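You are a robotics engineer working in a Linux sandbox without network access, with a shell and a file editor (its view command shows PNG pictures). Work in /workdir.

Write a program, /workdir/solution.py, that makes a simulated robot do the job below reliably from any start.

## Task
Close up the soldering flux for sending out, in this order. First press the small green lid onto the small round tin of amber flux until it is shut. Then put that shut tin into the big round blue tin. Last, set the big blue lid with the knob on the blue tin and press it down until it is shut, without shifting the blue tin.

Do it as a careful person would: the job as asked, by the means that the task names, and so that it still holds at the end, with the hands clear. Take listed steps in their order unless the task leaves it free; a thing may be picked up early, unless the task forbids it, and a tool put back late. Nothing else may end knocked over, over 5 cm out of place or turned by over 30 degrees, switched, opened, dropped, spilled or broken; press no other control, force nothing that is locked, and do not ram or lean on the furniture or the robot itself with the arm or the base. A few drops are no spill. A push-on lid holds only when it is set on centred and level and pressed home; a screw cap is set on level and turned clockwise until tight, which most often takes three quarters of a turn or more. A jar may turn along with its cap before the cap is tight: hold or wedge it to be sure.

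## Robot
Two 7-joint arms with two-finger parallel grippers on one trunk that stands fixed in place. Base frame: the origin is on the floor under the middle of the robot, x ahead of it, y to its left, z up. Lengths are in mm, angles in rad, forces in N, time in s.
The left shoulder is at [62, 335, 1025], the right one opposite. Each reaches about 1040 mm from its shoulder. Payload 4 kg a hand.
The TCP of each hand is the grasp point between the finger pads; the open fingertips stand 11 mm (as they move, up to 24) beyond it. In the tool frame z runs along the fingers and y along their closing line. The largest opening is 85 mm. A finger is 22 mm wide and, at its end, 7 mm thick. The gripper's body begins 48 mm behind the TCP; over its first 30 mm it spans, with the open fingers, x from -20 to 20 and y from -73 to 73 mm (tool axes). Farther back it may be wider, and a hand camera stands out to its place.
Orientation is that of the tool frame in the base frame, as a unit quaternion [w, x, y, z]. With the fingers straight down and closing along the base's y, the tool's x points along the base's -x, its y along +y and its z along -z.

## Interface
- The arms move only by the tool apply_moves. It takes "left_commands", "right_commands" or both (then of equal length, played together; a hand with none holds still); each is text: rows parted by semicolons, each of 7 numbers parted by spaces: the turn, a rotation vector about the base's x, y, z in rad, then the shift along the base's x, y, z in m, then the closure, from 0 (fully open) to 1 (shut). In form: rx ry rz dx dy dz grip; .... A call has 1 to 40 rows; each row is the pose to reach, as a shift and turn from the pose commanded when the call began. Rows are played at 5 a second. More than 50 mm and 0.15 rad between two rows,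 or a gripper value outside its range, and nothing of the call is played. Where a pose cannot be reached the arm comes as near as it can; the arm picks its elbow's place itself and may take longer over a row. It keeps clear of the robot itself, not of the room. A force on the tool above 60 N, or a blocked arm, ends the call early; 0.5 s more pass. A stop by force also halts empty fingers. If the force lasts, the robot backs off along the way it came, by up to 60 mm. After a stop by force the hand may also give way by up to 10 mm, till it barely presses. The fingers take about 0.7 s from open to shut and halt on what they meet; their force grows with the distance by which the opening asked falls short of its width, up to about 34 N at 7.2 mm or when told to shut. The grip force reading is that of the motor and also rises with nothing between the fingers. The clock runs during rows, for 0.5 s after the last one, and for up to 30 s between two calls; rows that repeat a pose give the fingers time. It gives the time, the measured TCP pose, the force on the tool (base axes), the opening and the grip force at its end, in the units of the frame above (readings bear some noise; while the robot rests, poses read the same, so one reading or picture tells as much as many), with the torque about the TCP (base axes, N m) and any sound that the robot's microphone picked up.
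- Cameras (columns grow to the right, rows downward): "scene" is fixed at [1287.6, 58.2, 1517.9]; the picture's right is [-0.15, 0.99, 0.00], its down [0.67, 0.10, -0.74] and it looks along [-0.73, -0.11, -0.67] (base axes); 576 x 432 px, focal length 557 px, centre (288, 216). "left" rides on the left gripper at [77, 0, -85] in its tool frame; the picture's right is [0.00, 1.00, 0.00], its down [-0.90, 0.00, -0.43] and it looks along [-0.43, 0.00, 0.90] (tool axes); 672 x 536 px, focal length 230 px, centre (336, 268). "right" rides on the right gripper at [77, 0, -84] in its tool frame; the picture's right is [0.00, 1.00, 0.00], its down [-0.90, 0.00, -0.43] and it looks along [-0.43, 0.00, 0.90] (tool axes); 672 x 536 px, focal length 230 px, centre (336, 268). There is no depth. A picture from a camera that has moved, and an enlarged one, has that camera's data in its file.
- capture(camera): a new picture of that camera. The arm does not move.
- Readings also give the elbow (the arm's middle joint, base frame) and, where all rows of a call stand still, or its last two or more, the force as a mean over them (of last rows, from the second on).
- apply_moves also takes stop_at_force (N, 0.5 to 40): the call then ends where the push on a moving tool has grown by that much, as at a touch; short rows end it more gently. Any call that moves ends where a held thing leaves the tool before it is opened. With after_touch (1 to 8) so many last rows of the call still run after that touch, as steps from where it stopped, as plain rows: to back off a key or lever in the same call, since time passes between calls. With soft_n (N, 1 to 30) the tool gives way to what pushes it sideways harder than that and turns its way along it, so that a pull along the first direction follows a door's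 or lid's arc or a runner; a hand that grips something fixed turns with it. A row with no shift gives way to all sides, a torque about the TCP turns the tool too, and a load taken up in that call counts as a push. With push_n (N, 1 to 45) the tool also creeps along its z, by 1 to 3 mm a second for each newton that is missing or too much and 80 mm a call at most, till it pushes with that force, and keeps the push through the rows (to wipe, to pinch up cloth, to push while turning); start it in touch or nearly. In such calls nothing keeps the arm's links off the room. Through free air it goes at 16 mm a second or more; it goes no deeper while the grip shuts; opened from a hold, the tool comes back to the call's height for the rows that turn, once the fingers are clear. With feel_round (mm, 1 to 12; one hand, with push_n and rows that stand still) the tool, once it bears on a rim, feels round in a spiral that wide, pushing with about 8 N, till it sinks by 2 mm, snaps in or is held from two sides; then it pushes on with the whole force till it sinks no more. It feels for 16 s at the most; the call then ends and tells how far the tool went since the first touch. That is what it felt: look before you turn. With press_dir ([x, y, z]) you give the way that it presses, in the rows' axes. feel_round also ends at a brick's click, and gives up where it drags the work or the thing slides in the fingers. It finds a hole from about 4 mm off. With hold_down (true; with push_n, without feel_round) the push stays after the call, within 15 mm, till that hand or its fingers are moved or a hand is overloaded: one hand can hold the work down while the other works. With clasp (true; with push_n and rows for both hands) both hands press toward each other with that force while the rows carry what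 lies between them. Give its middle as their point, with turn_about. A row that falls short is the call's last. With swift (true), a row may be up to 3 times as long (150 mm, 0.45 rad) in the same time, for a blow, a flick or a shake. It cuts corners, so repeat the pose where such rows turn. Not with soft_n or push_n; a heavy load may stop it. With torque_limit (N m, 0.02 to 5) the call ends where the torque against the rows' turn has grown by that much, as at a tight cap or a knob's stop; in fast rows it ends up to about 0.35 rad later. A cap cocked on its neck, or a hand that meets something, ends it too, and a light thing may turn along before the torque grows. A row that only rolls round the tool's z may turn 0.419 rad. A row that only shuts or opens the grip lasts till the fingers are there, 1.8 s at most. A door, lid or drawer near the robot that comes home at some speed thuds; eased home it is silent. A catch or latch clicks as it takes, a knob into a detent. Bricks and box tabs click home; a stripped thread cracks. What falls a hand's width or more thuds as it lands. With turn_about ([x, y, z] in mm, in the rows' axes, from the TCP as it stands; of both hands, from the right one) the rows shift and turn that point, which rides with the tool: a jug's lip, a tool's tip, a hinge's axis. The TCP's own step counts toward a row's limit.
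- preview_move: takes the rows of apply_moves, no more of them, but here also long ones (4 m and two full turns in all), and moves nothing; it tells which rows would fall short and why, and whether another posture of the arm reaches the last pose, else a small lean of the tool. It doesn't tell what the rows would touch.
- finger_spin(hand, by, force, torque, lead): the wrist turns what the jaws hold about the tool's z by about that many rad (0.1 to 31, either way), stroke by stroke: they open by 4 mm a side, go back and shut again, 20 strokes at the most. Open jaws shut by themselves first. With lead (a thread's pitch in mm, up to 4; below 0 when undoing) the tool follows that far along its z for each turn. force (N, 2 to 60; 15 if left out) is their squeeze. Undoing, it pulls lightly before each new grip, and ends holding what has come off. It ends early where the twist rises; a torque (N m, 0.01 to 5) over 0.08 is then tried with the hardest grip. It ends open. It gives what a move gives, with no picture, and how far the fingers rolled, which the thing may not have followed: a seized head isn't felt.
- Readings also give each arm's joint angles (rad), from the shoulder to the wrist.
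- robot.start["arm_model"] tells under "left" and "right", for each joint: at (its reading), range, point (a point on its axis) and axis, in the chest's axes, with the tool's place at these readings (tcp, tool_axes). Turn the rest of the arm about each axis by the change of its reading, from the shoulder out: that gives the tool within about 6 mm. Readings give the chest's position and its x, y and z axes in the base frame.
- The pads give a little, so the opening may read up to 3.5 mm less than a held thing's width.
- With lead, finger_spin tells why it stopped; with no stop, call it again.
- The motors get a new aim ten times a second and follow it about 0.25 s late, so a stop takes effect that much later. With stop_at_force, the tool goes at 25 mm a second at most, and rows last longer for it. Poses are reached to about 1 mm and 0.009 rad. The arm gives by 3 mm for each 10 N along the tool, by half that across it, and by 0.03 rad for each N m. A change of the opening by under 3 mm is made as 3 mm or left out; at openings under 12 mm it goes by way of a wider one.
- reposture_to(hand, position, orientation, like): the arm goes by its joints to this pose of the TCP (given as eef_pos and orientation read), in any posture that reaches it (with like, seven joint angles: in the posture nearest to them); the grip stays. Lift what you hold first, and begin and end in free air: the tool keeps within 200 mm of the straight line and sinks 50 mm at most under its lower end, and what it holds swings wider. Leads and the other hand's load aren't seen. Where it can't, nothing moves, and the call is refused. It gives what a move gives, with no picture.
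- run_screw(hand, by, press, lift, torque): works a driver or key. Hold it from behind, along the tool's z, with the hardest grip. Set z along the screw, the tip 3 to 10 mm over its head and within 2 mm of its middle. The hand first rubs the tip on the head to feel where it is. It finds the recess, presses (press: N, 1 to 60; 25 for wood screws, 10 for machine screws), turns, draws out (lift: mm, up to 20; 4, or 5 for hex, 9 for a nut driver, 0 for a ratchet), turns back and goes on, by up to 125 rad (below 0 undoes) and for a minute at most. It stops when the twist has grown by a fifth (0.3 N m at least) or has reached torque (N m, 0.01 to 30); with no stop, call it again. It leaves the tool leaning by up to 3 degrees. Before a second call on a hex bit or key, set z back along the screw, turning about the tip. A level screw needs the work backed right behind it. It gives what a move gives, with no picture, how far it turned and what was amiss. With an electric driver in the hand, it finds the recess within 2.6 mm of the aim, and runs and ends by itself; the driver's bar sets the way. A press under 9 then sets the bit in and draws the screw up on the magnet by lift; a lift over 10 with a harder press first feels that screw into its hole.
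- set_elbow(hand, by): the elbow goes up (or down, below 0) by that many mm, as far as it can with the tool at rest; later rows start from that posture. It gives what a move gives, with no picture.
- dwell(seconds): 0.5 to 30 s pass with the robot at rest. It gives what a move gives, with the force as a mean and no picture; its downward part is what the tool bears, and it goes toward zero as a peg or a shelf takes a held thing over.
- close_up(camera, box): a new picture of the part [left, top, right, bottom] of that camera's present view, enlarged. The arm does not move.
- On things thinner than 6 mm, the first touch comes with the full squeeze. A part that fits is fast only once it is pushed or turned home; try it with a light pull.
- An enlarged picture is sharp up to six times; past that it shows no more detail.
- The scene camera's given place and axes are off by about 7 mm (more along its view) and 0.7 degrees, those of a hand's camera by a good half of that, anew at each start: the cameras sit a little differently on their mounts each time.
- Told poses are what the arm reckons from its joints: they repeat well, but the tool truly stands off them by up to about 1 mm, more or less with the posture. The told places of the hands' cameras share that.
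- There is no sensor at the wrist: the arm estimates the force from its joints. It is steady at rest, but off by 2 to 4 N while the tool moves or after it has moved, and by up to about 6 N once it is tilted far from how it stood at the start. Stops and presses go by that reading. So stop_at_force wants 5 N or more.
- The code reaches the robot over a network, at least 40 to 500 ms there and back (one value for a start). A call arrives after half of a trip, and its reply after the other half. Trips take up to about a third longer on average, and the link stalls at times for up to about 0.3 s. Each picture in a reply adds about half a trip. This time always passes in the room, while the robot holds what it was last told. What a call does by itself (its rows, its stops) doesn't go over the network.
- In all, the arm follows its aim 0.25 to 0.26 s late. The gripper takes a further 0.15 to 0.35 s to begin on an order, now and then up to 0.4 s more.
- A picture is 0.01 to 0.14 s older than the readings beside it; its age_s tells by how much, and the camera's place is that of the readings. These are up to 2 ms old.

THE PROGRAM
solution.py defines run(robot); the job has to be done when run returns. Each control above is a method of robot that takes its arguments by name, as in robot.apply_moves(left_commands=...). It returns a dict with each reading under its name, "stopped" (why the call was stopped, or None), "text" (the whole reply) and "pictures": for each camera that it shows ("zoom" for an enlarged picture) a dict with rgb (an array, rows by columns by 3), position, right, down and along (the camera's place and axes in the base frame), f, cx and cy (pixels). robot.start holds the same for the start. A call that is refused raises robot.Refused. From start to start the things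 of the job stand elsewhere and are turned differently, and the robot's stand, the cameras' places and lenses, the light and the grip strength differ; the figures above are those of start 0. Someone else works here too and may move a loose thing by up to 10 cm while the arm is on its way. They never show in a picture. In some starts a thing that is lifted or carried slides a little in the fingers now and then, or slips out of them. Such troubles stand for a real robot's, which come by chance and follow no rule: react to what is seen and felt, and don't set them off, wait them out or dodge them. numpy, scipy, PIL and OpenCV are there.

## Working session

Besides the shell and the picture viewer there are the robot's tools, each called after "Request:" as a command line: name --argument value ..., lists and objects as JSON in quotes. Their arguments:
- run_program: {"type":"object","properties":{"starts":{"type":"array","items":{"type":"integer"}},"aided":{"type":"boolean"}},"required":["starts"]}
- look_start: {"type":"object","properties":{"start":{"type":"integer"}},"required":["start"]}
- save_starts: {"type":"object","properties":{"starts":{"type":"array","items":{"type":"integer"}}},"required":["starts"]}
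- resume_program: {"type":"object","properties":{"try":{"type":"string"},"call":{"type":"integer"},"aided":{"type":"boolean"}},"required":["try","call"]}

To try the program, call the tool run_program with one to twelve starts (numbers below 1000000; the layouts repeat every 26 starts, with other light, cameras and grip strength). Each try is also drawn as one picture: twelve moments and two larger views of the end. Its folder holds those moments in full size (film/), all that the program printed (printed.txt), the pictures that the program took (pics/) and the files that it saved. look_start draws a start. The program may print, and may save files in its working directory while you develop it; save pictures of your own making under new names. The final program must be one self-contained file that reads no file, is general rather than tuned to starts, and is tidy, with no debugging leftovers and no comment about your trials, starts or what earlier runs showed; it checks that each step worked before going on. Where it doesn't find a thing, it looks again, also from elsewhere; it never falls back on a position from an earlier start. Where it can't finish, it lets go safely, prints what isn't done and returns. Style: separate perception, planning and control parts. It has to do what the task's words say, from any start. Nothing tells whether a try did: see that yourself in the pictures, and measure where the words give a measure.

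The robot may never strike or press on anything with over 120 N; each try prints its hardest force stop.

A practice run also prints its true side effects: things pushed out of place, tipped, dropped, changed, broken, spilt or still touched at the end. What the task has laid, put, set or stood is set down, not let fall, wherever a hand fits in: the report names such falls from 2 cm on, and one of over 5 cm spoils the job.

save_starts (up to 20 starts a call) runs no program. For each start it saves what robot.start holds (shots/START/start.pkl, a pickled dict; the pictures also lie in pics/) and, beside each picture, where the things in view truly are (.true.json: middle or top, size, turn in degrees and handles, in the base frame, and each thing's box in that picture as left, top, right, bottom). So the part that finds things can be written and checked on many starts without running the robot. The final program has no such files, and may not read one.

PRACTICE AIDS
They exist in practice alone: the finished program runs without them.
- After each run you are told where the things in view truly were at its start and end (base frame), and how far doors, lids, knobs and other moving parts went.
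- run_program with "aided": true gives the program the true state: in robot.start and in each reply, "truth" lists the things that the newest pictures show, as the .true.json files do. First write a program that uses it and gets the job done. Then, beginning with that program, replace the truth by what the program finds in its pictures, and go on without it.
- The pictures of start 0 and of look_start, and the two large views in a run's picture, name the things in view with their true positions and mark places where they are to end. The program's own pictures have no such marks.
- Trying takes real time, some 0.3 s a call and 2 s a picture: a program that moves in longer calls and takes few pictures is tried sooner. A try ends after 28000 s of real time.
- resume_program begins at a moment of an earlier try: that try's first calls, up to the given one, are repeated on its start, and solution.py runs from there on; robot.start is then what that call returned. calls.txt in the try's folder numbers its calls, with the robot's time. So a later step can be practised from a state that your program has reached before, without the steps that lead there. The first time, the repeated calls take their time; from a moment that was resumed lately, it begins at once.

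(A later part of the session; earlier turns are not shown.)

```bash
cd /workdir && cat dev/build.sh && wc -l src/*.py && cat src/a_head.py src/b_perception.py
```

```text
#!/bin/bash
cd /workdir; cat src/[a-e]_*.py > solution.py
if [ "$1" != final ]; then cat dev/hook.py >> solution.py; fi
python3 -c "import ast;ast.parse(open('solution.py').read())" && wc -l solution.py
   60 src/a_head.py
  299 src/b_perception.py
  133 src/c_planning.py
  157 src/d_control.py
  507 src/e_job.py
 1156 total
"""Shut the flux tin, put it into the blue tin, and shut the blue tin.

The right hand handles the small things, the left hand the big lid. Each hand leans
so that its camera looks straight down and its arm reaches far. Every thing is round:
it is located by fitting a circle to its edge in an enlarged hand-camera picture.

Lengths are in mm, forces in N, angles in rad, places in the robot's base frame.
"""
from contextlib import suppress
from dataclasses import dataclass

import cv2
import numpy as np
from scipy.optimize import least_squares
from scipy.spatial.transform import Rotation

UP = np.array([0.0, 0.0, 1.0])
BENCH = 760.0                                  # height of the bench top
WORKSPACE = ((480.0, 1000.0), (-620.0, 620.0))  # x and y range that the hands can serve


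@dataclass(frozen=True)
class Shape:
    """A round thing, and the circular edge by which it is seen from above."""
    name: str
    radius: float
    height: float
    edge_radius: float
    edge_height: float
    channel: tuple      # weights of R, G and B in which the edge stands out
    is_tin: bool        # stands level, and its edge is a bright line, not a coloured face's border
    support: float      # share of the edge that must be seen to believe in the thing


SMALL_LID = Shape("green lid", 29.0, 8.0, 28.9, 5.3, (-0.5, 1.0, -0.5), False, 0.55)
FLUX_TIN = Shape("flux tin", 27.0, 18.0, 26.5, 18.0, (0.0, 0.3, 0.7), True, 0.6)
BIG_LID = Shape("blue lid", 101.0, 34.0, 100.3, 14.0, (-0.7, -0.3, 1.0), False, 0.45)
BLUE_TIN = Shape("blue tin", 98.0, 85.0, 97.7, 85.0, (0.4, 0.4, 0.2), True, 0.4)

SMALL_SEAT = 13.0       # height of a lid's underside above the bench, once it lies on its tin
BIG_SEAT = 72.0
BLUE_TIN_FLOOR = 3.0
BIG_LID_FACE = 18.0     # height of the big lid's face around the knob
KNOB_MIDDLE = 29.0      # height of the knob's widest part
KNOB_WIDTH = 22.0


def unit(vector):
    return vector / np.linalg.norm(vector)


def apart(a, b):
    """Horizontal distance of two points."""
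    return float(np.hypot(a[0] - b[0], a[1] - b[1]))


def at_height(point, z):
    return np.array([point[0], point[1], z], float)


# ------------------------------------------------------------------ perception

@dataclass
class Sighting:
    """Where a thing is: the middle of its underside, and its axis."""
    foot: np.ndarray
    axis: np.ndarray
    support: float = 0.0    # share of its edge that was seen

    @property
    def tilt(self):
        return float(np.arccos(np.clip(self.axis[2], -1.0, 1.0)))

    def lies_at(self, level):
        return abs(self.foot[2] - level) < 5.0 and self.tilt < 0.06


class View:
    """A picture with its camera's geometry; mount corrects the camera's told pose."""

    def __init__(self, picture, mount=np.zeros(6)):
        told = np.stack([picture["right"], picture["down"], picture["along"]], axis=1)
        self.rgb = picture["rgb"]
        self.axes = told @ Rotation.from_rotvec(mount[:3]).as_matrix()
        self.origin = picture["position"] + told @ mount[3:]
        self.focal = picture["f"]
        self.centre = np.array([picture["cx"], picture["cy"]])
        self.size = np.array(self.rgb.shape[1::-1])

    def project(self, points):
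        local = (points - self.origin) @ self.axes
        return self.centre + self.focal * local[..., :2] / np.maximum(local[..., 2:], 1.0)

    def on_plane(self, pixels, point, normal=UP):
        rays = np.c_[(pixels - self.centre) / self.focal, np.ones(len(pixels))] @ self.axes.T
        return self.origin + rays * ((point - self.origin) @ normal / (rays @ normal))[:, None]

    def sees(self, points):
        pixels = self.project(points)
        return np.all((pixels > 1) & (pixels < self.size - 1), axis=-1)

    def pixel_size(self, point):
        return max(float((point - self.origin) @ self.axes[:, 2]), 1.0) / self.focal

    def colours(self, points):
        """RGB values at a two-dimensional array of points."""
        pixels = np.clip(self.project(points) - 0.5, -1, 4000).astype(np.float32)
        return cv2.remap(self.rgb.astype(np.float32), pixels[..., 0], pixels[..., 1],
                         cv2.INTER_LINEAR, borderMode=cv2.BORDER_REPLICATE)


def level_grid(x_range, y_range, z, step):
    x, y = np.meshgrid(np.arange(*x_range, step), np.arange(*y_range, step), indexing="ij")
    return np.stack([x, y, np.full(x.shape, z)], axis=-1)


def spokes(axis, count):
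    """Unit vectors all round an axis."""
    first = unit(np.cross([0.0, 1.0, 0.0], axis))
    angles = np.linspace(0, 2 * np.pi, count, endpoint=False)[:, None]
    return np.cos(angles) * first + np.sin(angles) * np.cross(axis, first)


def bench_texture(view, grid):
    """The bench's fine pattern as seen from straight above, with shading removed."""
    grey = view.colours(grid).mean(axis=-1)
    detail = cv2.GaussianBlur(grey, (0, 0), 1.0) - cv2.GaussianBlur(grey, (0, 0), 5.0)
    detail /= np.sqrt(cv2.GaussianBlur(detail ** 2, (0, 0), 8.0)) + 0.5
    return np.clip(128 + 45 * detail * view.sees(grid), 0, 255).astype(np.uint8)


def matching_spots(first, second, limit):
    """Pairs of (row, column) at which two textures agree, up to limit cells apart."""
    window = (25, 25)
    corners = cv2.goodFeaturesToTrack(first, 500, 0.05, 12, blockSize=9)
    if corners is None:
        return np.zeros((0, 2, 2))
    tracked, _, _ = cv2.calcOpticalFlowPyrLK(first, second, corners, None,
                                             winSize=window, maxLevel=2)
    pairs = []
    for a, b in zip(corners[:, 0].tolist(), tracked[:, 0].tolist()):
        if apart(a, b) < limit:
            patches = cv2.getRectSubPix(first, window, a), cv2.getRectSubPix(second, window, b)
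            if cv2.matchTemplate(*patches, cv2.TM_CCOEFF_NORMED)[0, 0] > 0.75:
                pairs.append((a[::-1], b[::-1]))
    return np.array(pairs).reshape(-1, 2, 2)


def calibrate_mount(pictures):
    """How a hand camera truly sits (turn, shift), from views of the bench; None if unsure."""
    mount = np.zeros(6)
    x, y, _ = np.mean([picture["position"] for picture in pictures], axis=0)
    grid = level_grid((x - 250, x + 250), (y - 350, y + 350), BENCH, 1.0)
    for limit in (25.0, 3.0):
        views = [View(picture, mount) for picture in pictures]
        textures = [bench_texture(view, grid) for view in views]
        matches = []
        for j in range(len(views)):
            for i in range(j):
                cells = matching_spots(textures[i], textures[j], limit)
                spots = grid[0, 0] + np.pad(cells, ((0, 0), (0, 0), (0, 1)))
                matches.append((i, j, views[i].project(spots[:, 0]), views[j].project(spots[:, 1])))
        if sum(len(match[2]) for match in matches) < 100:
            return None

        def misfit(trial):
            tried = [View(picture, trial) for picture in pictures]
            return np.concatenate([tried[j].project(tried[i].on_plane(a, BENCH * UP)) - b
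                                   for i, j, a, b in matches]).ravel()

        for scale in (1.5, 0.25):
            mount = least_squares(misfit, mount, loss="cauchy", f_scale=scale,
                                  x_scale=[0.01] * 3 + [1.0] * 3).x
    plausible = np.linalg.norm(mount[:3]) < 0.05 and np.linalg.norm(mount[3:]) < 20
    return mount if plausible and np.median(np.abs(misfit(mount))) < 0.5 else None


def has_its_colour(view, shape, foot):
    """Whether the inside of a circle is coloured like that thing."""
    shares = np.linspace(0.25, 0.92, 8)[:, None, None]
    points = foot + shape.edge_height * UP + shape.edge_radius * shares * spokes(UP, 36)
    red, green, blue = view.colours(points)[view.sees(points)].T + 10
    if len(red) < 80:
        return False
    greenish = np.mean((green > 1.15 * red) & (green > 1.1 * blue))
    bluish = np.mean((blue > 1.4 * red) & (blue > 1.15 * green))
    amber = np.mean((red > 1.08 * green) & (green > 1.08 * blue) & (red > 1.3 * blue))
    glaring = np.mean((red > 225) & (red >= blue - 3))
    return {SMALL_LID: greenish > 0.3,
            FLUX_TIN: amber > 0.3 or (amber + glaring > 0.6 and greenish < 0.1),
            BIG_LID: bluish > 0.35,
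            BLUE_TIN: bluish < 0.5}[shape]


def candidates(view, shape, level, region=WORKSPACE):
    """Likely feet of a thing that stands on that level, best first."""
    step = min(shape.radius / 20, 2.0)
    pad = shape.edge_radius + 3 * step
    grid = level_grid(*[(low - pad, high + pad) for low, high in region],
                      level + shape.edge_height, step / 2)
    image = cv2.GaussianBlur(view.colours(grid), (0, 0), 1.0)
    slope = cv2.Sobel(image, -1, 0, 1) + 1j * cv2.Sobel(image, -1, 1, 0)
    direction = (slope ** 2).sum(axis=-1) / ((np.abs(slope) ** 2).sum(axis=-1) + 2500)
    direction *= view.sees(grid)
    span = np.arange(-int(2 * pad / step), int(2 * pad / step) + 1) * step / 2
    offset = span[:, None] + 1j * span[None, :]
    ring = np.exp(-0.5 * ((np.abs(offset) - shape.edge_radius) / (0.7 * step)) ** 2)
    kernel = ring * np.exp(2j * np.angle(offset)) / ring.sum()
    score = sum(cv2.filter2D(part(direction).astype(np.float32), -1, part(kernel),
                             borderType=cv2.BORDER_CONSTANT) for part in (np.real, np.imag))
    for k, (low, high) in enumerate(region):
        score[(grid[..., k] < low) | (grid[..., k] > high)] = 0
    peaks = np.argwhere((score > 0.12) & (score == cv2.dilate(score, np.ones((15, 15)))))
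    peaks = sorted(map(tuple, peaks), key=lambda cell: -score[cell])[:30]
    found = [Sighting(at_height(grid[cell], level), UP, float(score[cell])) for cell in peaks]
    return [sighting for sighting in found if has_its_colour(view, shape, sighting.foot)]


def hints(view, shape, levels):
    """Rough places of a thing in a view from afar, likeliest first."""
    found = [hint for level in levels for hint in candidates(view, shape, level)[:2]]
    return sorted(found, key=lambda hint: -hint.support)[:3]


def edge_pixels(view, shape, middle, axis, width, count):
    """The clearest edge point on each spoke, within that width of the expected circle."""
    step = view.pixel_size(middle) / 2
    reach = int(width / step) + 2
    radii = shape.edge_radius + step * np.arange(-reach - 12, reach + 13)
    outward = spokes(axis, count)
    points = middle + outward[:, None] * radii[:, None]
    profile = view.colours(points) @ np.float32(shape.channel)
    profile = cv2.GaussianBlur(profile, (9, 3), sigmaX=1.5, sigmaY=0.7)
    if shape.is_tin:
        gap = int(np.clip(0.9 / step, 4, 10))
        inner, outer = np.roll(profile, gap, axis=1), np.roll(profile, -gap, axis=1)
        response = profile - (inner + outer) / 2
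        strength = profile - np.maximum(inner, outer)
    else:
        response = strength = np.roll(profile, 3, axis=1) - np.roll(profile, -3, axis=1)
    rows = np.arange(count)
    best = 12 + np.argmax(np.where(strength > 5, response, 0)[:, 12:-12], axis=1)
    before, peak, after = (response[rows, best + k] for k in (-1, 0, 1))
    good = (strength[rows, best] > 5) & (peak >= before) & (peak > after)
    good &= view.sees(points[rows, best])
    shift = 0.5 * (before - after)[good] / (before - 2 * peak + after)[good]
    return view.project(middle + outward[good] * (radii[best[good]] + step * shift)[:, None])


def fit_edge(view, shape, guess, free):
    """Refine a sighting by the thing's edge: its place (free = 3), or its tilt too (5)."""
    count, width = 240, 4.0
    middle, axis = guess.foot + shape.edge_height * guess.axis, guess.axis
    values = np.r_[middle, axis[:2] / axis[2]]
    pixel = view.pixel_size(middle)
    tolerance = 0.12 + 0.6 * pixel

    def circle(trial):
        full = np.r_[trial, values[len(trial):]]
        return full[:3], unit(np.r_[full[3:], 1.0])

    def misfit(trial):
        centre, normal = circle(trial)
        radial = view.on_plane(pixels, centre, normal) - centre
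        return np.linalg.norm(radial, axis=1) - shape.edge_radius

    for band in (width, width / 2, max(width / 4, 3 * pixel)):
        pixels = edge_pixels(view, shape, *circle(values), band, count)
        if len(pixels) < count / 8:
            return Sighting(guess.foot, guess.axis, 0.0)
        for scale in (band / 3, tolerance):
            values[:free] = least_squares(misfit, values[:free], loss="cauchy", f_scale=scale,
                                          x_scale=[1, 1, 3, 0.1, 0.1][:free], max_nfev=40).x
    middle, axis = circle(values)
    support = np.sum(np.abs(misfit(values)) < 1.5 * tolerance) / count
    return Sighting(middle - shape.edge_height * axis, axis, float(support))


def measure(view, shape, guess):
    """Fit a thing's edge: level, unless a tilted circle suits the picture clearly better."""
    if shape is BIG_LID and guess.tilt > 0.1:
        return fit_edge(view, shape, guess, free=5)
    level = fit_edge(view, shape, Sighting(guess.foot, UP), free=3)
    if shape.is_tin:
        return level
    start = level if level.support > 0.3 else guess
    tilted = fit_edge(view, shape, start, free=5)
    margin = 0.08 if shape is SMALL_LID else 0.0
    clearly = tilted.tilt * shape.radius > 1.0 and tilted.support >= level.support + margin
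    return tilted if clearly else level


def mirrored(view, shape, sighting):
    """The other pose in which a thing's edge looks just the same."""
    middle = sighting.foot + shape.edge_height * sighting.axis - view.origin
    across = shape.edge_radius * unit(middle - (middle @ sighting.axis) * sighting.axis)
    flip = Rotation.from_rotvec(np.pi * unit(unit(middle + across) + unit(middle - across)))
    axis = flip.apply(sighting.axis)
    foot = view.origin + flip.apply(middle) - shape.edge_height * axis
    return Sighting(foot, axis, sighting.support)


def knob_contrast(view, sighting):
    """How much less blue the place of the big lid's knob is than the face round it."""
    radii = np.array([3.0, 7.0, 16.0, 20.0])[:, None, None]
    colours = view.colours(sighting.foot + KNOB_MIDDLE * sighting.axis
                           + radii * spokes(sighting.axis, 24))
    blueness = np.median(colours[..., 2] - colours[..., 0], axis=1)
    return blueness[2:].mean() - blueness[:2].mean()


def find(view, shape, levels, region):
    """The best-supported sighting of a thing near one of these levels, or None."""
    options = [option for level in levels for option in candidates(view, shape, level, region)[:3]]
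    fits = [measure(view, shape, option) for option in options]
    fits = [fit for fit in fits
            if fit.support > shape.support and min(levels) - 20 < fit.foot[2] < max(levels) + 20]
    best = max(fits, key=lambda fit: fit.support, default=None)
    if best and shape is BIG_LID and not (best.lies_at(BENCH) or best.lies_at(BENCH + BIG_SEAT)):
        return max(best, mirrored(view, shape, best), key=lambda fit: knob_contrast(view, fit))
    return best


class Camera:
    """Takes the pictures of one camera and finds things in them."""

    def __init__(self, link, name):
        self.link, self.name = link, name
        self.mount = np.zeros(6)

    def picture(self):
        return self.link.call("capture", camera=self.name)["pictures"][self.name]

    def view(self):
        return View(self.picture(), self.mount)

    def enlarged(self, view, shape, sighting):
        """A new picture of the part of the view that holds the thing."""
        rim = sighting.foot + shape.edge_height * UP + (shape.radius + 10) * spokes(UP, 24)
        pixels = np.clip(view.project(rim), 0, view.size)
        low, high = pixels.min(axis=0), pixels.max(axis=0)
        half = view.size / 2 * max(np.max((high - low) / view.size), 1 / 6)
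        middle = np.clip((low + high) / 2, half, view.size - half)
        box = [int(round(value)) for value in (*(middle - half), *(middle + half))]
        reply = self.link.call("close_up", camera=self.name, box=box)
        return View(reply["pictures"]["zoom"], self.mount)

    def sharpen(self, view, shape, sighting):
        """Measure a thing again in an enlarged picture; None if its edge isn't there."""
        fit = measure(self.enlarged(view, shape, sighting), shape, sighting)
        return fit if fit.support > shape.support else None


def region_round(point, span):
    """The part of the workspace within a span of a point."""
    return [(max(low, value - span), min(high, value + span))
            for (low, high), value in zip(WORKSPACE, point)]
```

```bash
cd /workdir && cat src/c_planning.py src/d_control.py
```

```text
# -------------------------------------------------------------------- planning

LEAN = np.radians(25)           # of the hand, at which its camera looks straight down
CAMERA_AHEAD = 34.0             # of the TCP, at that lean
SAFE_HEIGHT = BENCH + 160.0     # a TCP this high passes over the shut blue tin


def ahead(heading):
    return np.array([np.cos(heading), np.sin(heading), 0.0])


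def orientation(heading, lean=LEAN):
    """Fingers down and leaning toward the heading, closing across it, camera in front."""
    z = np.sin(lean) * ahead(heading) - np.cos(lean) * UP
    x = np.cos(lean) * ahead(heading) + np.sin(lean) * UP
    return Rotation.from_matrix(np.stack([x, np.cross(z, x), z], axis=1))


# The first is preferred; the others reach farther or need less room.
POSTURES = [orientation(0.0, LEAN + np.radians(more)) for more in (0, 6, 12, -8, -16, -25)]


def heading_of(rotation):
    across = rotation.apply([0.0, 1.0, 0.0])
    return float(np.arctan2(across[0], -across[1]))


def levelled(rotation, axis):
    """The nearest orientation in which an axis of the tool frame points straight up."""
    told = rotation.apply(axis)
    across = np.cross(told, UP)
    angle = np.arctan2(np.linalg.norm(across), told[2])
    return Rotation.from_rotvec(across / np.sinc(angle / np.pi)) * rotation


def finger_length(opening):
    """How far the fingertips stand beyond the TCP; they swing out as they close."""
    return np.sqrt(57.5 ** 2 - (opening / 2 - 5.5) ** 2) - 33.0


def fingertip(rotation, opening):
    """From the TCP to the middle between the lowest edges of the leaning fingers."""
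    return rotation.apply([-11.0, 0.0, finger_length(opening)])


def hand_points(opening):
    """Points that fill the hand's outline, in the tool frame."""
    pad = opening / 2
    boxes = [((-11, 11), (pad, pad + 8), (0, finger_length(opening))),      # fingertip
             ((-12, 12), (pad, pad + 16), (-20, 0)),                        # finger
             ((-20, 20), (15, min(pad + 30, 73)), (-48, -20)),              # links
             ((-20, 20), (0, 73), (-80, -48)),                              # knuckles
             ((-42, 42), (0, 18), (-190, -78)),                             # round body
             ((-32, 32), (18, 33), (-190, -78)),
             ((-18, 18), (33, 45), (-190, -78)),
             ((42, 97), (0, 22), (-115, -72))]                              # camera
    half = np.vstack([np.stack(np.meshgrid(*[np.linspace(a, b, int((b - a) / 9) + 2)
                                             for a, b in box]), axis=-1).reshape(-1, 3)
                      for box in boxes])
    return np.vstack([half, half * [1, -1, 1]])


def clearance(points, obstacles):
    """Least distance from points to the obstacles, a {shape: sighting}; the blue tin is hollow."""
    least = np.inf
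    for shape, sighting in obstacles.items():
        beside = np.linalg.norm(points[:, :2] - sighting.foot[:2], axis=1) - shape.radius
        beside = np.abs(beside) if shape is BLUE_TIN else np.maximum(beside, 0)
        above = np.maximum(points[:, 2] - sighting.foot[2] - shape.height, 0)
        least = min(least, np.hypot(beside, above).min())
    return least


class Reach:
    """What one arm can reach, from the robot's model of it."""

    def __init__(self, start, side):
        model = start["arm_model"][side]
        _, shoulder, _, elbow, _, wrist, _ = np.array(model["point"])
        self.shoulder = shoulder + start["chest position"]
        self.length = np.linalg.norm(elbow - shoulder) + np.linalg.norm(wrist - elbow)
        self.hand = np.linalg.norm(model["tcp"] - wrist)
        # The way round the vertical that takes the last joint away from its nearer end.
        self.roll_sense = -np.sign(model["axis"][6][2] * model["at"][6])

    def outward(self, point):
        return float(np.arctan2(point[1] - self.shoulder[1], point[0] - self.shoulder[0]))

    def spare(self, tcp, rotation):
        wrist = tcp - rotation.apply([0.0, 0.0, self.hand])
        return self.length - np.linalg.norm(wrist - self.shoulder)

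    def drawn_in(self, tcp, rotation, spare):
        """The place, drawn level toward the shoulder till the arm has that much to spare."""
        inward = -ahead(self.outward(tcp))
        for distance in np.arange(0.0, 500.0, 2.0):
            if self.spare(tcp + distance * inward, rotation) >= spare:
                break
        return tcp + distance * inward

    def choose(self, stops, opening, obstacles, postures, wish=None):
        """The orientation with room and reach to spare at all stops; None if there is none.

        It is one of the postures, turned about the vertical; stops(rotation) gives the TCP
        places that the hand takes with it.
        """
        outline = hand_points(opening)
        outward = self.outward(stops(postures[0])[0])
        best, least = None, np.inf
        for rank, posture in enumerate(postures):
            for heading in outward + np.radians(np.arange(-100, 101, 5)):
                rotation = Rotation.from_rotvec(heading * UP) * posture
                places, turned = stops(rotation), rotation.apply(outline)
                spare = min(self.spare(place, rotation) for place in places)
                room = min(clearance(place + turned, obstacles) for place in places)
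                off = heading - outward if wish is None else 3 * np.sin(heading - wish)
                cost = (rank + off ** 2 + (max(20 - spare, 0) / 8) ** 2
                        + (max(22 - room, 0) / 8) ** 2)
                if spare > 3 and room > 3 and cost < least:
                    best, least = rotation, cost
        return best


def way_is_clear(start, goal, opening, load, obstacles):
    """Whether the hand and its load (points in the tool frame) pass on the straight way."""
    (p0, r0), (p1, r1) = start, goal
    outline = np.vstack([hand_points(opening), load])
    turn = (r1 * r0.inv()).as_rotvec()
    return all(clearance(p0 + share * (p1 - p0)
                         + (Rotation.from_rotvec(share * turn) * r0).apply(outline), obstacles) > 6
               for share in np.linspace(0, 1, 25))


# --------------------------------------------------------------------- control

FULL_OPENING = 85.0
TOUCH_FORCE = 6.0
PRESS_FORCES = (10, 17, 24, 31, 38, 45)
PRESS_SLANT = 0.3   # the loaded arm gives way forward by this share of its give in height


class Setback(Exception):
    """A step went wrong; a fresh look and another attempt may mend it."""


class NoRoom(Setback):
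    """The hand does not fit where it has to go."""


class Link:
    """Calls the robot, keeps its newest readings, and listens for lids that snap on or pop off."""

    def __init__(self, robot):
        self.robot = robot
        self.start = self.readings = robot.start
        self.snapped = False

    def call(self, control, **arguments):
        try:
            reply = getattr(self.robot, control)(**arguments)
        except self.robot.Refused as refusal:
            raise Setback(f"{control} was refused ({refusal})") from refusal
        if control == "apply_moves":
            self.readings = reply
        for line in reply["text"].splitlines():
            if line.startswith("heard") and ("snap" in line or "pop" in line):
                self.snapped = line.rfind("snap") > line.rfind("pop")
        return reply


class Arm:
    """Moves one hand, and keeps track of the pose that it was last told to take."""

    def __init__(self, link, side):
        self.link, self.side = link, side
        self.reach = Reach(link.start, side)
        self.asked_opening = FULL_OPENING
        self.aim, self.aim_rotation = self.position, self.rotation

    def reading(self, name):
        return self.link.readings[f"{self.side}_{name}"]

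    @property
    def position(self):
        return np.array(self.reading("eef_pos"), float)

    @property
    def rotation(self):
        w, x, y, z = self.reading("orientation")
        return Rotation.from_quat([x, y, z, w])

    @property
    def force(self):
        return np.array(self.reading("contact_force"), float)

    @property
    def opening(self):
        return float(self.reading("gripper_width"))

    def play(self, shares, shift=np.zeros(3), turn=np.zeros(3), **options):
        """Play one row for each share of a shift and turn; returns why it stopped, or None."""
        closure = 1 - self.asked_opening / FULL_OPENING
        rows = ";".join(" ".join(f"{value:.5f}" for value in (*share * turn, *share * shift / 1000,
                                                              closure)) for share in shares)
        reply = self.link.call("apply_moves", **{f"{self.side}_commands": rows}, **options)
        self.aim = self.aim + shares[-1] * shift
        self.aim_rotation = Rotation.from_rotvec(shares[-1] * turn) * self.aim_rotation
        if reply["stopped"] or "out of reach" in reply["text"]:
            self.forget_aim()
            return reply["stopped"] or "out of reach"
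        return None

    def forget_aim(self):
        self.aim, self.aim_rotation = self.position, self.rotation

    def move(self, place, rotation=None, pace=30.0):
        """Go straight to a pose through free air, easing in and out; pace is in mm a row."""
        shift = place - self.aim
        turn = np.zeros(3) if rotation is None else (rotation * self.aim_rotation.inv()).as_rotvec()
        steps = max(np.linalg.norm(shift) / pace, np.linalg.norm(turn) / (0.004 * pace))
        count = int(np.ceil(np.pi / 2 * steps)) + 1
        if count > 39:
            self.move(self.aim + shift / 2, Rotation.from_rotvec(turn / 2) * self.aim_rotation, pace)
            self.move(place, rotation, pace)
            return
        shares = (1 - np.cos(np.pi * np.minimum(np.arange(1, count + 2) / count, 1))) / 2
        stop = self.play(shares, shift, turn)
        if stop:
            raise Setback(f"the {self.side} hand was stopped on its way ({stop})")

    def rise_to(self, z, pace=30.0):
        if self.aim[2] < z - 1:
            self.move(self.reach.drawn_in(at_height(self.aim, z), self.aim_rotation, 3.0), pace=pace)

    def set_opening(self, opening):
        if opening != self.asked_opening:
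            self.asked_opening = opening
            self.play([0.0] * 5)

    def lower_until_touch(self, z, pace=2.5):
        """Sink toward a height; returns whether something was touched on the way."""
        start, rotation = self.aim, self.aim_rotation
        drop = start[2] - z
        count = int(np.clip(np.ceil(drop / pace), 2, 37))
        shares = np.minimum(np.arange(1, count + 3) / count, 1)
        stop = self.play(shares, -drop * UP, stop_at_force=TOUCH_FORCE)
        if stop and "force on the tool changed" not in stop:
            raise Setback(f"the {self.side} hand was stopped on its way down ({stop})")
        if stop:
            self.aim, self.aim_rotation = at_height(start, self.position[2]), rotation
        return bool(stop)

    def line_up(self, point, target):
        """Sink till a point of the tool frame is at the target, more finely than one move does.

        The arm ignores shifts under a millimetre, so each correction rides on a step down.
        """
        def error():
            return target - self.position - self.rotation.apply(point)

        for attempt in range(3):
            if attempt:
                self.move(self.aim + 5 * UP, pace=4.0)
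            for gap in (2.5, 0.0):
                self.move(self.aim + error() * [0.7, 0.7, 1.0] + gap * UP, pace=4.0)
            if np.hypot(*error()[:2]) < 0.3:
                break

    def press(self, enough):
        """From a touch, press straight down harder and harder till enough(force), then ease off.

        Sideways force is steered away at each stage, so that the work is not shifted.
        """
        direction = unit(-UP - PRESS_SLANT * ahead(heading_of(self.rotation)))
        options = {"press_dir": direction.round(4).tolist()}
        ramp = np.minimum(np.arange(1, 8) / 3, 1)
        idle = self.force

        def push(force):
            sideways = np.clip(0.3 * (self.force - idle), -2.5, 2.5) * [1, 1, 0]
            return self.play(ramp, sideways, push_n=force, **options)

        for force in PRESS_FORCES:
            if push(force) or enough(force):
                break
        push(2)
        self.play(ramp, 12 * UP)
        self.forget_aim()
```

```bash
cd /workdir && cat src/e_job.py
```

```text
# ------------------------------------------------------------------------- job

ATTEMPTS = 20
SMALL_OPENING = 69.0    # of the fingers round the small lid
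KNOB_OPENING = 46.0
HEADROOM = 22.0         # of a carried lid over its tin's rim
STEEP = np.radians(12)  # a lid that is found so tilted is laid flat and taken anew,
ASKEW = np.radians(4)   # and so is one that turns this far in the fingers
HOOK_DIP = np.radians(9)
LEVELS = {SMALL_LID: (BENCH, BENCH + SMALL_SEAT), FLUX_TIN: (BENCH,), BLUE_TIN: (BENCH,),
          BIG_LID: (BENCH, BENCH + 35, BENCH + 55, BENCH + BIG_SEAT, BENCH + 85)}


@dataclass
class Load:
    """A lid in the hand: its foot and axis in the tool frame."""
    shape: Shape
    foot: np.ndarray
    axis: np.ndarray
    below: float = 0.0      # how far what hangs under it (the shut tin) reaches down

    def outline(self):
        return self.foot - self.below * self.axis + self.shape.radius * spokes(self.axis, 48)


class Worker:
    """One arm's skills: looking for things, taking them, setting them on and pressing them."""

    def __init__(self, link, side, known):
        self.link = link
        self.arm = Arm(link, side)
        self.camera = Camera(link, side)
        self.scene = Camera(link, "scene")
        self.known = known      # the newest sighting of each thing, shared by both arms
        self.calibrated = False
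        self.load = None
        self.free_spot = None   # where a load can be set down again

    # ---- moving about

    def obstacles(self, *ignored):
        return {shape: seen for shape, seen in self.known.items() if shape not in ignored}

    def home(self):
        return np.array([620.0, 1.25 * self.arm.reach.shoulder[1], BENCH + 250])

    def get_ready(self):
        """Roll the hand round so that its camera is in front, ahead of its own shoulder."""
        arm = self.arm
        halfway = heading_of(arm.rotation) + arm.reach.roll_sense * np.pi / 2
        arm.move((arm.aim + self.home()) / 2, orientation(halfway, LEAN / 2))
        arm.move(self.home(), orientation(0.0))

    def withdraw(self):
        self.arm.rise_to(SAFE_HEIGHT)
        self.arm.move(self.home(), orientation(0.0))

    def go_over(self, place, rotation):
        """Go to a pose or over it, at the least height at which the way is clear."""
        arm = self.arm
        load = self.load.outline() if self.load else np.zeros((0, 3))
        for z in np.arange(max(arm.aim[2], place[2]), BENCH + 300, 8.0):
            if way_is_clear((at_height(arm.aim, z), arm.aim_rotation),
                            (at_height(place, z), rotation), arm.opening, load, self.known):
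                arm.rise_to(z, self.pace())
                break
        arm.move(at_height(place, max(arm.aim[2], place[2])), rotation, self.pace())

    def travel(self, place, rotation):
        self.go_over(place, rotation)
        if self.arm.aim[2] > place[2] + 1:
            self.arm.move(place, pace=self.pace())

    def pace(self):
        return 18.0 if self.load else 30.0

    def hover(self, point, z):
        """Bring the camera over a point, or as near as the arm reaches."""
        reach = self.arm.reach
        heading = reach.outward(point)
        rotation = orientation(heading)
        place = at_height(point - CAMERA_AHEAD * ahead(heading), z)
        self.arm.rise_to(SAFE_HEIGHT)
        self.arm.move(reach.drawn_in(place, rotation, 15.0), rotation)

    # ---- looking

    def calibrate(self, point):
        """Find how the hand's camera sits, from views of the bench round a point."""
        arm = self.arm
        heading = arm.reach.outward(point)
        place = arm.reach.drawn_in(at_height(point, BENCH + 180), orientation(heading), 74.0)
        pictures = []
        for side in (1, -1):
            for across, roll in ((50, 1.0), (50, 0.0), (-50, 0.0), (-50, -1.0)):
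                shifted = place + side * across * np.cross(UP, ahead(heading))
                arm.move(shifted, orientation(heading) * Rotation.from_rotvec([0, 0, side * roll]))
                pictures.append(self.camera.picture())
            mount = calibrate_mount(pictures)
            if mount is not None:
                self.camera.mount, self.calibrated = mount, True
                return
        raise Setback(f"the {arm.side} camera could not be calibrated")

    def look(self, shape, near=None, span=250.0):
        """Look for a thing from where the hand is; None if it is not seen."""
        view = self.camera.view()
        region = region_round(view.origin if near is None else near, span)
        sighting = find(view, shape, LEVELS[shape], region)
        sighting = sighting and self.camera.sharpen(view, shape, sighting)
        if sighting:
            self.known[shape] = sighting
        if shape is not BLUE_TIN and BLUE_TIN in self.known:
            tin = find(view, BLUE_TIN, (BENCH,), region_round(self.known[BLUE_TIN].foot, 130))
            if tin and apart(tin.foot, self.known[BLUE_TIN].foot) > 6:
                self.known[BLUE_TIN] = tin
        return sighting

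    def glimpse(self, shape):
        """Roughly where a tin has gone that is no longer in its place."""
        for hint in hints(self.scene.view(), shape, LEVELS[shape]):
            if apart(hint.foot, self.known[shape].foot) < 140:
                self.known[shape] = hint
                return
        raise Setback(f"the {shape.name} is no longer where it was")

    def places_to_look(self, shape):
        """Where it was last seen, then where the room's camera suggests, then all along."""
        if shape in self.known:
            yield self.known.pop(shape).foot, SAFE_HEIGHT
        self.withdraw()
        for hint in hints(self.scene.view(), shape, LEVELS[shape]):
            yield hint.foot, SAFE_HEIGHT
        side = np.sign(self.arm.reach.shoulder[1])
        for x, y in ((650, 450), (800, 300), (650, 200), (750, 50), (620, -50)):
            yield np.array([x, side * y, BENCH]), BENCH + 230

    def search(self, shape):
        """Find a thing, with an empty hand."""
        near = shape in self.known and apart(self.known[shape].foot, self.arm.aim) < 80
        sighting = self.look(shape) if near else None
        places = self.places_to_look(shape)
        while sighting is None:
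            place = next(places, None)
            if place is None:
                raise Setback(f"the {shape.name} was not found")
            self.hover(*place)
            sighting = self.look(shape, span=300.0)
        return sighting

    def check_load(self):
        """Measure how the lid lies in the fingers now."""
        arm, load = self.arm, self.load
        view = self.camera.view()
        guess = Sighting(arm.position + arm.rotation.apply(load.foot), arm.rotation.apply(load.axis))
        seen = self.camera.sharpen(view, load.shape, guess)
        if seen is None:
            levels = guess.foot[2] - np.array([0.0, 8.0])
            seen = find(view, load.shape, levels, region_round(guess.foot, 25))
            seen = seen and self.camera.sharpen(view, load.shape, seen)
        if seen is None or not self.grips():
            raise Setback(f"the {load.shape.name} is not in the fingers as it should be")
        load.foot = arm.rotation.inv().apply(seen.foot - arm.position)
        load.axis = arm.rotation.inv().apply(seen.axis)

    def grips(self):
        width = KNOB_WIDTH if self.load.shape is BIG_LID else 2 * SMALL_LID.radius
        return width - 6 < self.arm.opening < width + 3

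    def in_blue_tin(self, sighting):
        return (BLUE_TIN in self.known
                and apart(sighting.foot, self.known[BLUE_TIN].foot) < BLUE_TIN.radius - 20)

    # ---- handling

    def approach(self, shape, tip_at, opening, ignored=()):
        """Come to rest just over a known thing, following it if it has been moved.

        tip_at(sighting, rotation) tells where the fingertips are to go; returns the sighting.
        """
        arm = self.arm
        sighting = self.known[shape]

        def stops(rotation):
            place = tip_at(sighting, rotation) - fingertip(rotation, opening)
            return [place, place + 45 * UP]

        arm.set_opening(opening)
        for _ in range(5):
            wish = np.arctan2(sighting.axis[1], sighting.axis[0]) if sighting.tilt > 0.1 else None
            obstacles = self.obstacles(shape, *ignored)
            rotation = arm.reach.choose(stops, opening, obstacles, POSTURES, wish)
            if rotation is None:
                raise NoRoom(f"the hand cannot get at the {shape.name}")
            self.travel(stops(rotation)[1], rotation)
            sighting = self.search(shape)
            if np.linalg.norm(stops(rotation)[1] - arm.aim) < 6:
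                top = sighting.foot[2] + shape.height
                arm.move(at_height(stops(rotation)[0], top + 8 - fingertip(rotation, opening)[2]),
                         rotation, pace=15.0)
                return sighting
        raise Setback(f"the {shape.name} does not stay in place")

    def take(self, shape, ignored=()):
        """Grip a lid (the small one by its rim, the big one by its knob) as low as it goes."""
        arm = self.arm
        opening, width = ((KNOB_OPENING, KNOB_WIDTH) if shape is BIG_LID
                          else (SMALL_OPENING, 2 * shape.radius))

        def tip_at(sighting, rotation):
            if shape is BIG_LID:
                tip, back = sighting.foot + BIG_LID_FACE * sighting.axis, 2.5
            else:
                floor = BENCH + BLUE_TIN_FLOOR * self.in_blue_tin(sighting)
                tip = at_height(sighting.foot + 4 * sighting.axis, floor)
                back = 2.5 + 0.2 * (sighting.foot[2] - floor)
            return tip - back * ahead(heading_of(rotation))

        sighting = self.approach(shape, tip_at, opening, ignored)
        rotation = arm.aim_rotation
        lowest = (tip_at(sighting, rotation) - fingertip(rotation, opening))[2]
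        if not arm.lower_until_touch(lowest - 14) or abs(arm.position[2] - lowest) > 5:
            raise Setback(f"the fingers did not come down round the {shape.name}")
        growth = (fingertip(rotation, opening) - fingertip(rotation, width))[2]
        arm.move(arm.aim + (growth + 0.3) * UP)
        arm.set_opening(width - 12)
        inverse = arm.rotation.inv()
        self.load = Load(shape, inverse.apply(sighting.foot - arm.position),
                         inverse.apply(sighting.axis))
        if self.free_spot is None:
            self.free_spot = at_height(sighting.foot, BENCH)
        del self.known[shape]
        self.check_load()
        if sighting.tilt > STEEP:
            raise Setback(f"the {shape.name} did not lie flat")
        return sighting

    def load_place(self, foot, rotation):
        """The TCP place that puts the held lid's foot at a point."""
        return foot - rotation.apply(self.load.foot)

    def load_is_level(self):
        """Measure the held lid, and tell whether its edge is level to within 1.5 mm."""
        self.check_load()
        slope = np.hypot(*self.arm.aim_rotation.apply(self.load.axis)[:2])
        if slope > ASKEW:
            raise Setback(f"the {self.load.shape.name} has turned in the fingers")
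        return slope * self.load.shape.radius < 1.5

    def resting_place(self, spot, rotation):
        """The TCP place at which the load, level or not, stands on a spot."""
        lowest = rotation.apply(self.load.outline())[:, 2].min()
        return at_height(self.load_place(spot, rotation), spot[2] - lowest)

    def carry_pose(self, stops, ignored=(), slack=0.0):
        """An orientation for all stops(rotation) that keeps the load level, or within a slack."""
        def tilt(posture):
            return np.arccos(min(posture.apply(self.load.axis)[2], 1.0))

        others = sorted((posture for posture in POSTURES if tilt(posture) < slack), key=tilt)
        for posture in [levelled(POSTURES[0], self.load.axis)] + others:
            rotation = self.arm.reach.choose(stops, SMALL_OPENING, self.obstacles(*ignored), [posture])
            if rotation is not None:
                return rotation
        raise NoRoom(f"the {self.load.shape.name} cannot be brought there level")

    def let_go(self):
        """Open the fingers and lift them off."""
        arm, load = self.arm, self.load
        foot = arm.position + arm.rotation.apply(load.foot)
        self.known[load.shape] = Sighting(foot if self.grips() else at_height(foot, BENCH), UP)
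        self.load = None
        arm.set_opening(KNOB_OPENING if load.shape is BIG_LID else SMALL_OPENING)
        arm.rise_to(arm.aim[2] + 45)

    def hold_over(self, tin_shape, aside):
        """Bring the held lid level over its tin; returns the middle of the tin's rim.

        aside(rotation) leads from the tin to where the lid does not hide it from the camera.
        """
        arm = self.arm
        for _ in range(6):
            tin = self.known[tin_shape]
            over = at_height(tin.foot, BENCH + tin_shape.height + HEADROOM)
            rotation = self.carry_pose(
                lambda rotation: [self.load_place(over + offset, rotation)
                                  for offset in (-(HEADROOM + 12) * UP, aside(rotation))], [tin_shape])
            self.travel(self.load_place(over + aside(rotation), rotation), rotation)
            seen = self.look(tin_shape)
            if seen is None:
                self.glimpse(tin_shape)
            elif apart(seen.foot, tin.foot) < 12:
                arm.move(self.load_place(at_height(seen.foot, over[2]), rotation), pace=self.pace())
                if self.load_is_level():
                    return seen.foot + tin_shape.height * UP
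        raise Setback(f"the {self.load.shape.name} could not be brought over the {tin_shape.name}")

    def hook_over(self, rim):
        """Dip the lid's near edge behind the rim, slide it up to the tin, and level it there."""
        arm = self.arm
        level = arm.aim_rotation
        forward = ahead(heading_of(level))
        dipped = Rotation.from_rotvec(HOOK_DIP * np.cross(forward, UP)) * level
        for along, above, rotation in ((-3.5, 9.0, dipped), (-3.5, 1.2, dipped),
                                       (1.5, 1.2, dipped), (2.0, -2.5, level)):
            foot = rim + along * forward + above * UP
            arm.move(self.load_place(foot, rotation), rotation, pace=6.0)

    def set_on(self, tin_shape, seat, aside):
        """Set the held lid on its tin, centred and level, and let go."""
        arm, load = self.arm, self.load
        self.link.snapped = False
        for _ in range(4):
            rim = self.hold_over(tin_shape, aside)
            seated = self.load_place(rim + (seat - tin_shape.height) * UP, arm.aim_rotation)[2]
            if tin_shape is FLUX_TIN:
                self.hook_over(rim)
            else:
                arm.line_up(load.foot, rim + 2.5 * UP)
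            touched = arm.lower_until_touch(seated - 10, pace=1.2)
            if self.link.snapped or (touched and abs(arm.position[2] - seated) < 2.8):
                self.let_go()
                return
            arm.rise_to(seated + tin_shape.height - seat + HEADROOM, pace=10.0)
        raise Setback(f"the {load.shape.name} did not go onto the {tin_shape.name}")

    def press_home(self, shape, seat, ignored=()):
        """Press a seated lid's middle with shut fingers, harder and harder till it has snapped."""
        arm = self.arm

        def tip_at(sighting, _):
            return at_height(sighting.foot, BENCH + seat + shape.height)

        sighting = self.approach(shape, tip_at, 0.0, ignored)
        if not sighting.lies_at(BENCH + seat):
            return
        top = (tip_at(sighting, None) - fingertip(arm.aim_rotation, 0.0))[2]
        if arm.lower_until_touch(top - 12) and abs(arm.position[2] - top) < 5:
            arm.press(lambda force: force > 20 and self.link.snapped)
        arm.rise_to(top + 45)

    def set_back(self):
        """Set the load down on the free spot."""
        rotation = self.carry_pose(lambda rotation: [self.resting_place(self.free_spot, rotation)],
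                                   slack=np.pi)
        place = self.resting_place(self.free_spot, rotation)
        self.travel(place + HEADROOM * UP, rotation)
        self.arm.lower_until_touch(place[2] - 15)

    def recover(self):
        """After a setback: set down what is still held, if need be where it is, and rise."""
        self.arm.play([0.0] * 2)
        if self.load:
            for way_down in (self.set_back, lambda: self.arm.lower_until_touch(BENCH)):
                with suppress(Setback):
                    if self.grips():
                        way_down()
                    break
            self.let_go()
        self.arm.rise_to(SAFE_HEIGHT)


class Job:
    """The three steps, each tried till it is seen to have worked."""

    def __init__(self, robot):
        self.link = Link(robot)
        self.known = {}
        self.right = Worker(self.link, "right", self.known)
        self.left = Worker(self.link, "left", self.known)
        self.flux_shut = self.flux_packed = self.blue_shut = False

    def prepare(self):
        view = View(self.link.start["pictures"]["scene"])
        for shape in LEVELS:
            for hint in hints(view, shape, (BENCH,))[:1]:
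                self.known[shape] = hint
        self.left.get_ready()
        self.right.get_ready()

    def calibrate(self, hand, beside):
        """Calibrate a hand's camera over the bench beside the blue tin, unless that is done."""
        if not hand.calibrated:
            tin = self.known.get(BLUE_TIN)
            middle = tin.foot if tin else np.array([np.mean(WORKSPACE[0]), 0.0, BENCH])
            hand.calibrate(middle + [0.0, beside, 0.0])

    def shut_flux_tin(self):
        hand = self.right
        lid = hand.search(SMALL_LID)
        if not lid.lies_at(BENCH + SMALL_SEAT):
            if lid.lies_at(BENCH) or FLUX_TIN not in self.known:
                hand.search(FLUX_TIN)
            hand.take(SMALL_LID)
            hand.set_on(FLUX_TIN, SMALL_SEAT, lambda rotation: -45 * ahead(heading_of(rotation)))
        hand.press_home(SMALL_LID, SMALL_SEAT, [FLUX_TIN])

    def lift_flux_tin(self):
        """Lift the flux tin by its lid: it comes along only if it is shut."""
        hand, arm = self.right, self.right.arm
        hand.search(SMALL_LID)
        lid = hand.take(SMALL_LID, [FLUX_TIN])
        self.known.pop(FLUX_TIN, None)
        hand.load.below = SMALL_SEAT
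        arm.rise_to(arm.aim[2] + HEADROOM, pace=8.0)
        hand.go_over(arm.aim - 45 * ahead(heading_of(arm.aim_rotation)), arm.aim_rotation)
        self.flux_shut = lid.foot[2] > BENCH + 6 and not hand.look(FLUX_TIN, lid.foot, span=50.0)
        if not self.flux_shut:
            hand.load.below = 0.0
            raise Setback("the green lid does not hold on the flux tin")

    def lower_into_blue_tin(self):
        hand, arm = self.right, self.right.arm
        for _ in range(5):
            tin = self.known[BLUE_TIN]
            spot = (at_height(tin.foot, BENCH + BLUE_TIN_FLOOR)
                    + 10 * ahead(arm.reach.outward(tin.foot)))

            def stops(rotation):
                place = hand.resting_place(spot, rotation)
                return [place, place + (BLUE_TIN.height + HEADROOM) * UP]

            rotation = hand.carry_pose(stops, slack=0.45)
            hand.travel(stops(rotation)[1], rotation)
            seen = hand.look(BLUE_TIN)
            if seen is None:
                hand.glimpse(BLUE_TIN)
            elif apart(seen.foot, tin.foot) < 4:
                break
        else:
            raise Setback("the blue tin does not stay in place")
        hand.check_load()
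        floor = stops(rotation)[0][2]
        touched = arm.lower_until_touch(floor - 14, pace=4.5)
        if not (touched and hand.grips() and abs(arm.position[2] - floor) < 9):
            raise Setback("the flux tin did not come down on the blue tin's floor")
        hand.let_go()

    def pack_flux_tin(self):
        """The first two steps: shut the flux tin and stand it in the blue tin."""
        hand = self.right
        self.calibrate(hand, -260.0)
        hand.search(BLUE_TIN)
        if not self.flux_shut:
            self.shut_flux_tin()
        try:
            self.lift_flux_tin()
        except NoRoom:
            if not (self.flux_shut and hand.in_blue_tin(self.known[SMALL_LID])):
                raise
        else:
            self.lower_into_blue_tin()
        lid = hand.search(SMALL_LID)
        if not (lid.lies_at(BENCH + BLUE_TIN_FLOOR + SMALL_SEAT) and hand.in_blue_tin(lid)):
            raise Setback("the flux tin does not stand in the blue tin")
        del self.known[SMALL_LID]
        self.flux_packed = True

    def shut_blue_tin(self):
        hand = self.left
        self.calibrate(hand, 160.0)
        lid = hand.search(BIG_LID)
        if not self.link.snapped:
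            if lid.lies_at(BENCH):
                hand.search(BLUE_TIN)
            hand.take(BIG_LID)
            back = unit(at_height(hand.free_spot - self.known[BLUE_TIN].foot, 0.0))
            hand.set_on(BLUE_TIN, BIG_SEAT, lambda _: 140 * back)
        hand.press_home(BIG_LID, BIG_SEAT, [BLUE_TIN])
        if not (self.link.snapped and hand.search(BIG_LID).lies_at(BENCH + BIG_SEAT)):
            raise Setback("the blue lid did not snap shut")
        self.blue_shut = True

    @staticmethod
    def persist(worker, step, done):
        """Repeat a step till done(), then take the hand away."""
        for _ in range(ATTEMPTS):
            try:
                step()
            except Setback as setback:
                print(f"Setback: {setback}.")
                with suppress(Setback):
                    worker.recover()
            if done():
                break
        for way_out in (worker.recover, worker.withdraw):
            with suppress(Setback):
                way_out()

    def run(self):
        self.prepare()
        self.persist(self.right, self.pack_flux_tin, lambda: self.flux_packed)
        if self.flux_packed:
            self.link.snapped = False
            self.persist(self.left, self.shut_blue_tin, lambda: self.blue_shut)


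def run(robot):
    job = Job(robot)
    try:
        job.run()
    except Setback as setback:
        print(f"Gave up: {setback}.")
    undone = [text for done, text in ((job.flux_shut, "shutting the flux tin"),
                                      (job.flux_packed, "putting it into the blue tin"),
                                      (job.blue_shut, "shutting the blue tin")) if not done]
    print("Not done: " + ", ".join(undone) + "." if undone else "All three steps are done.")
```

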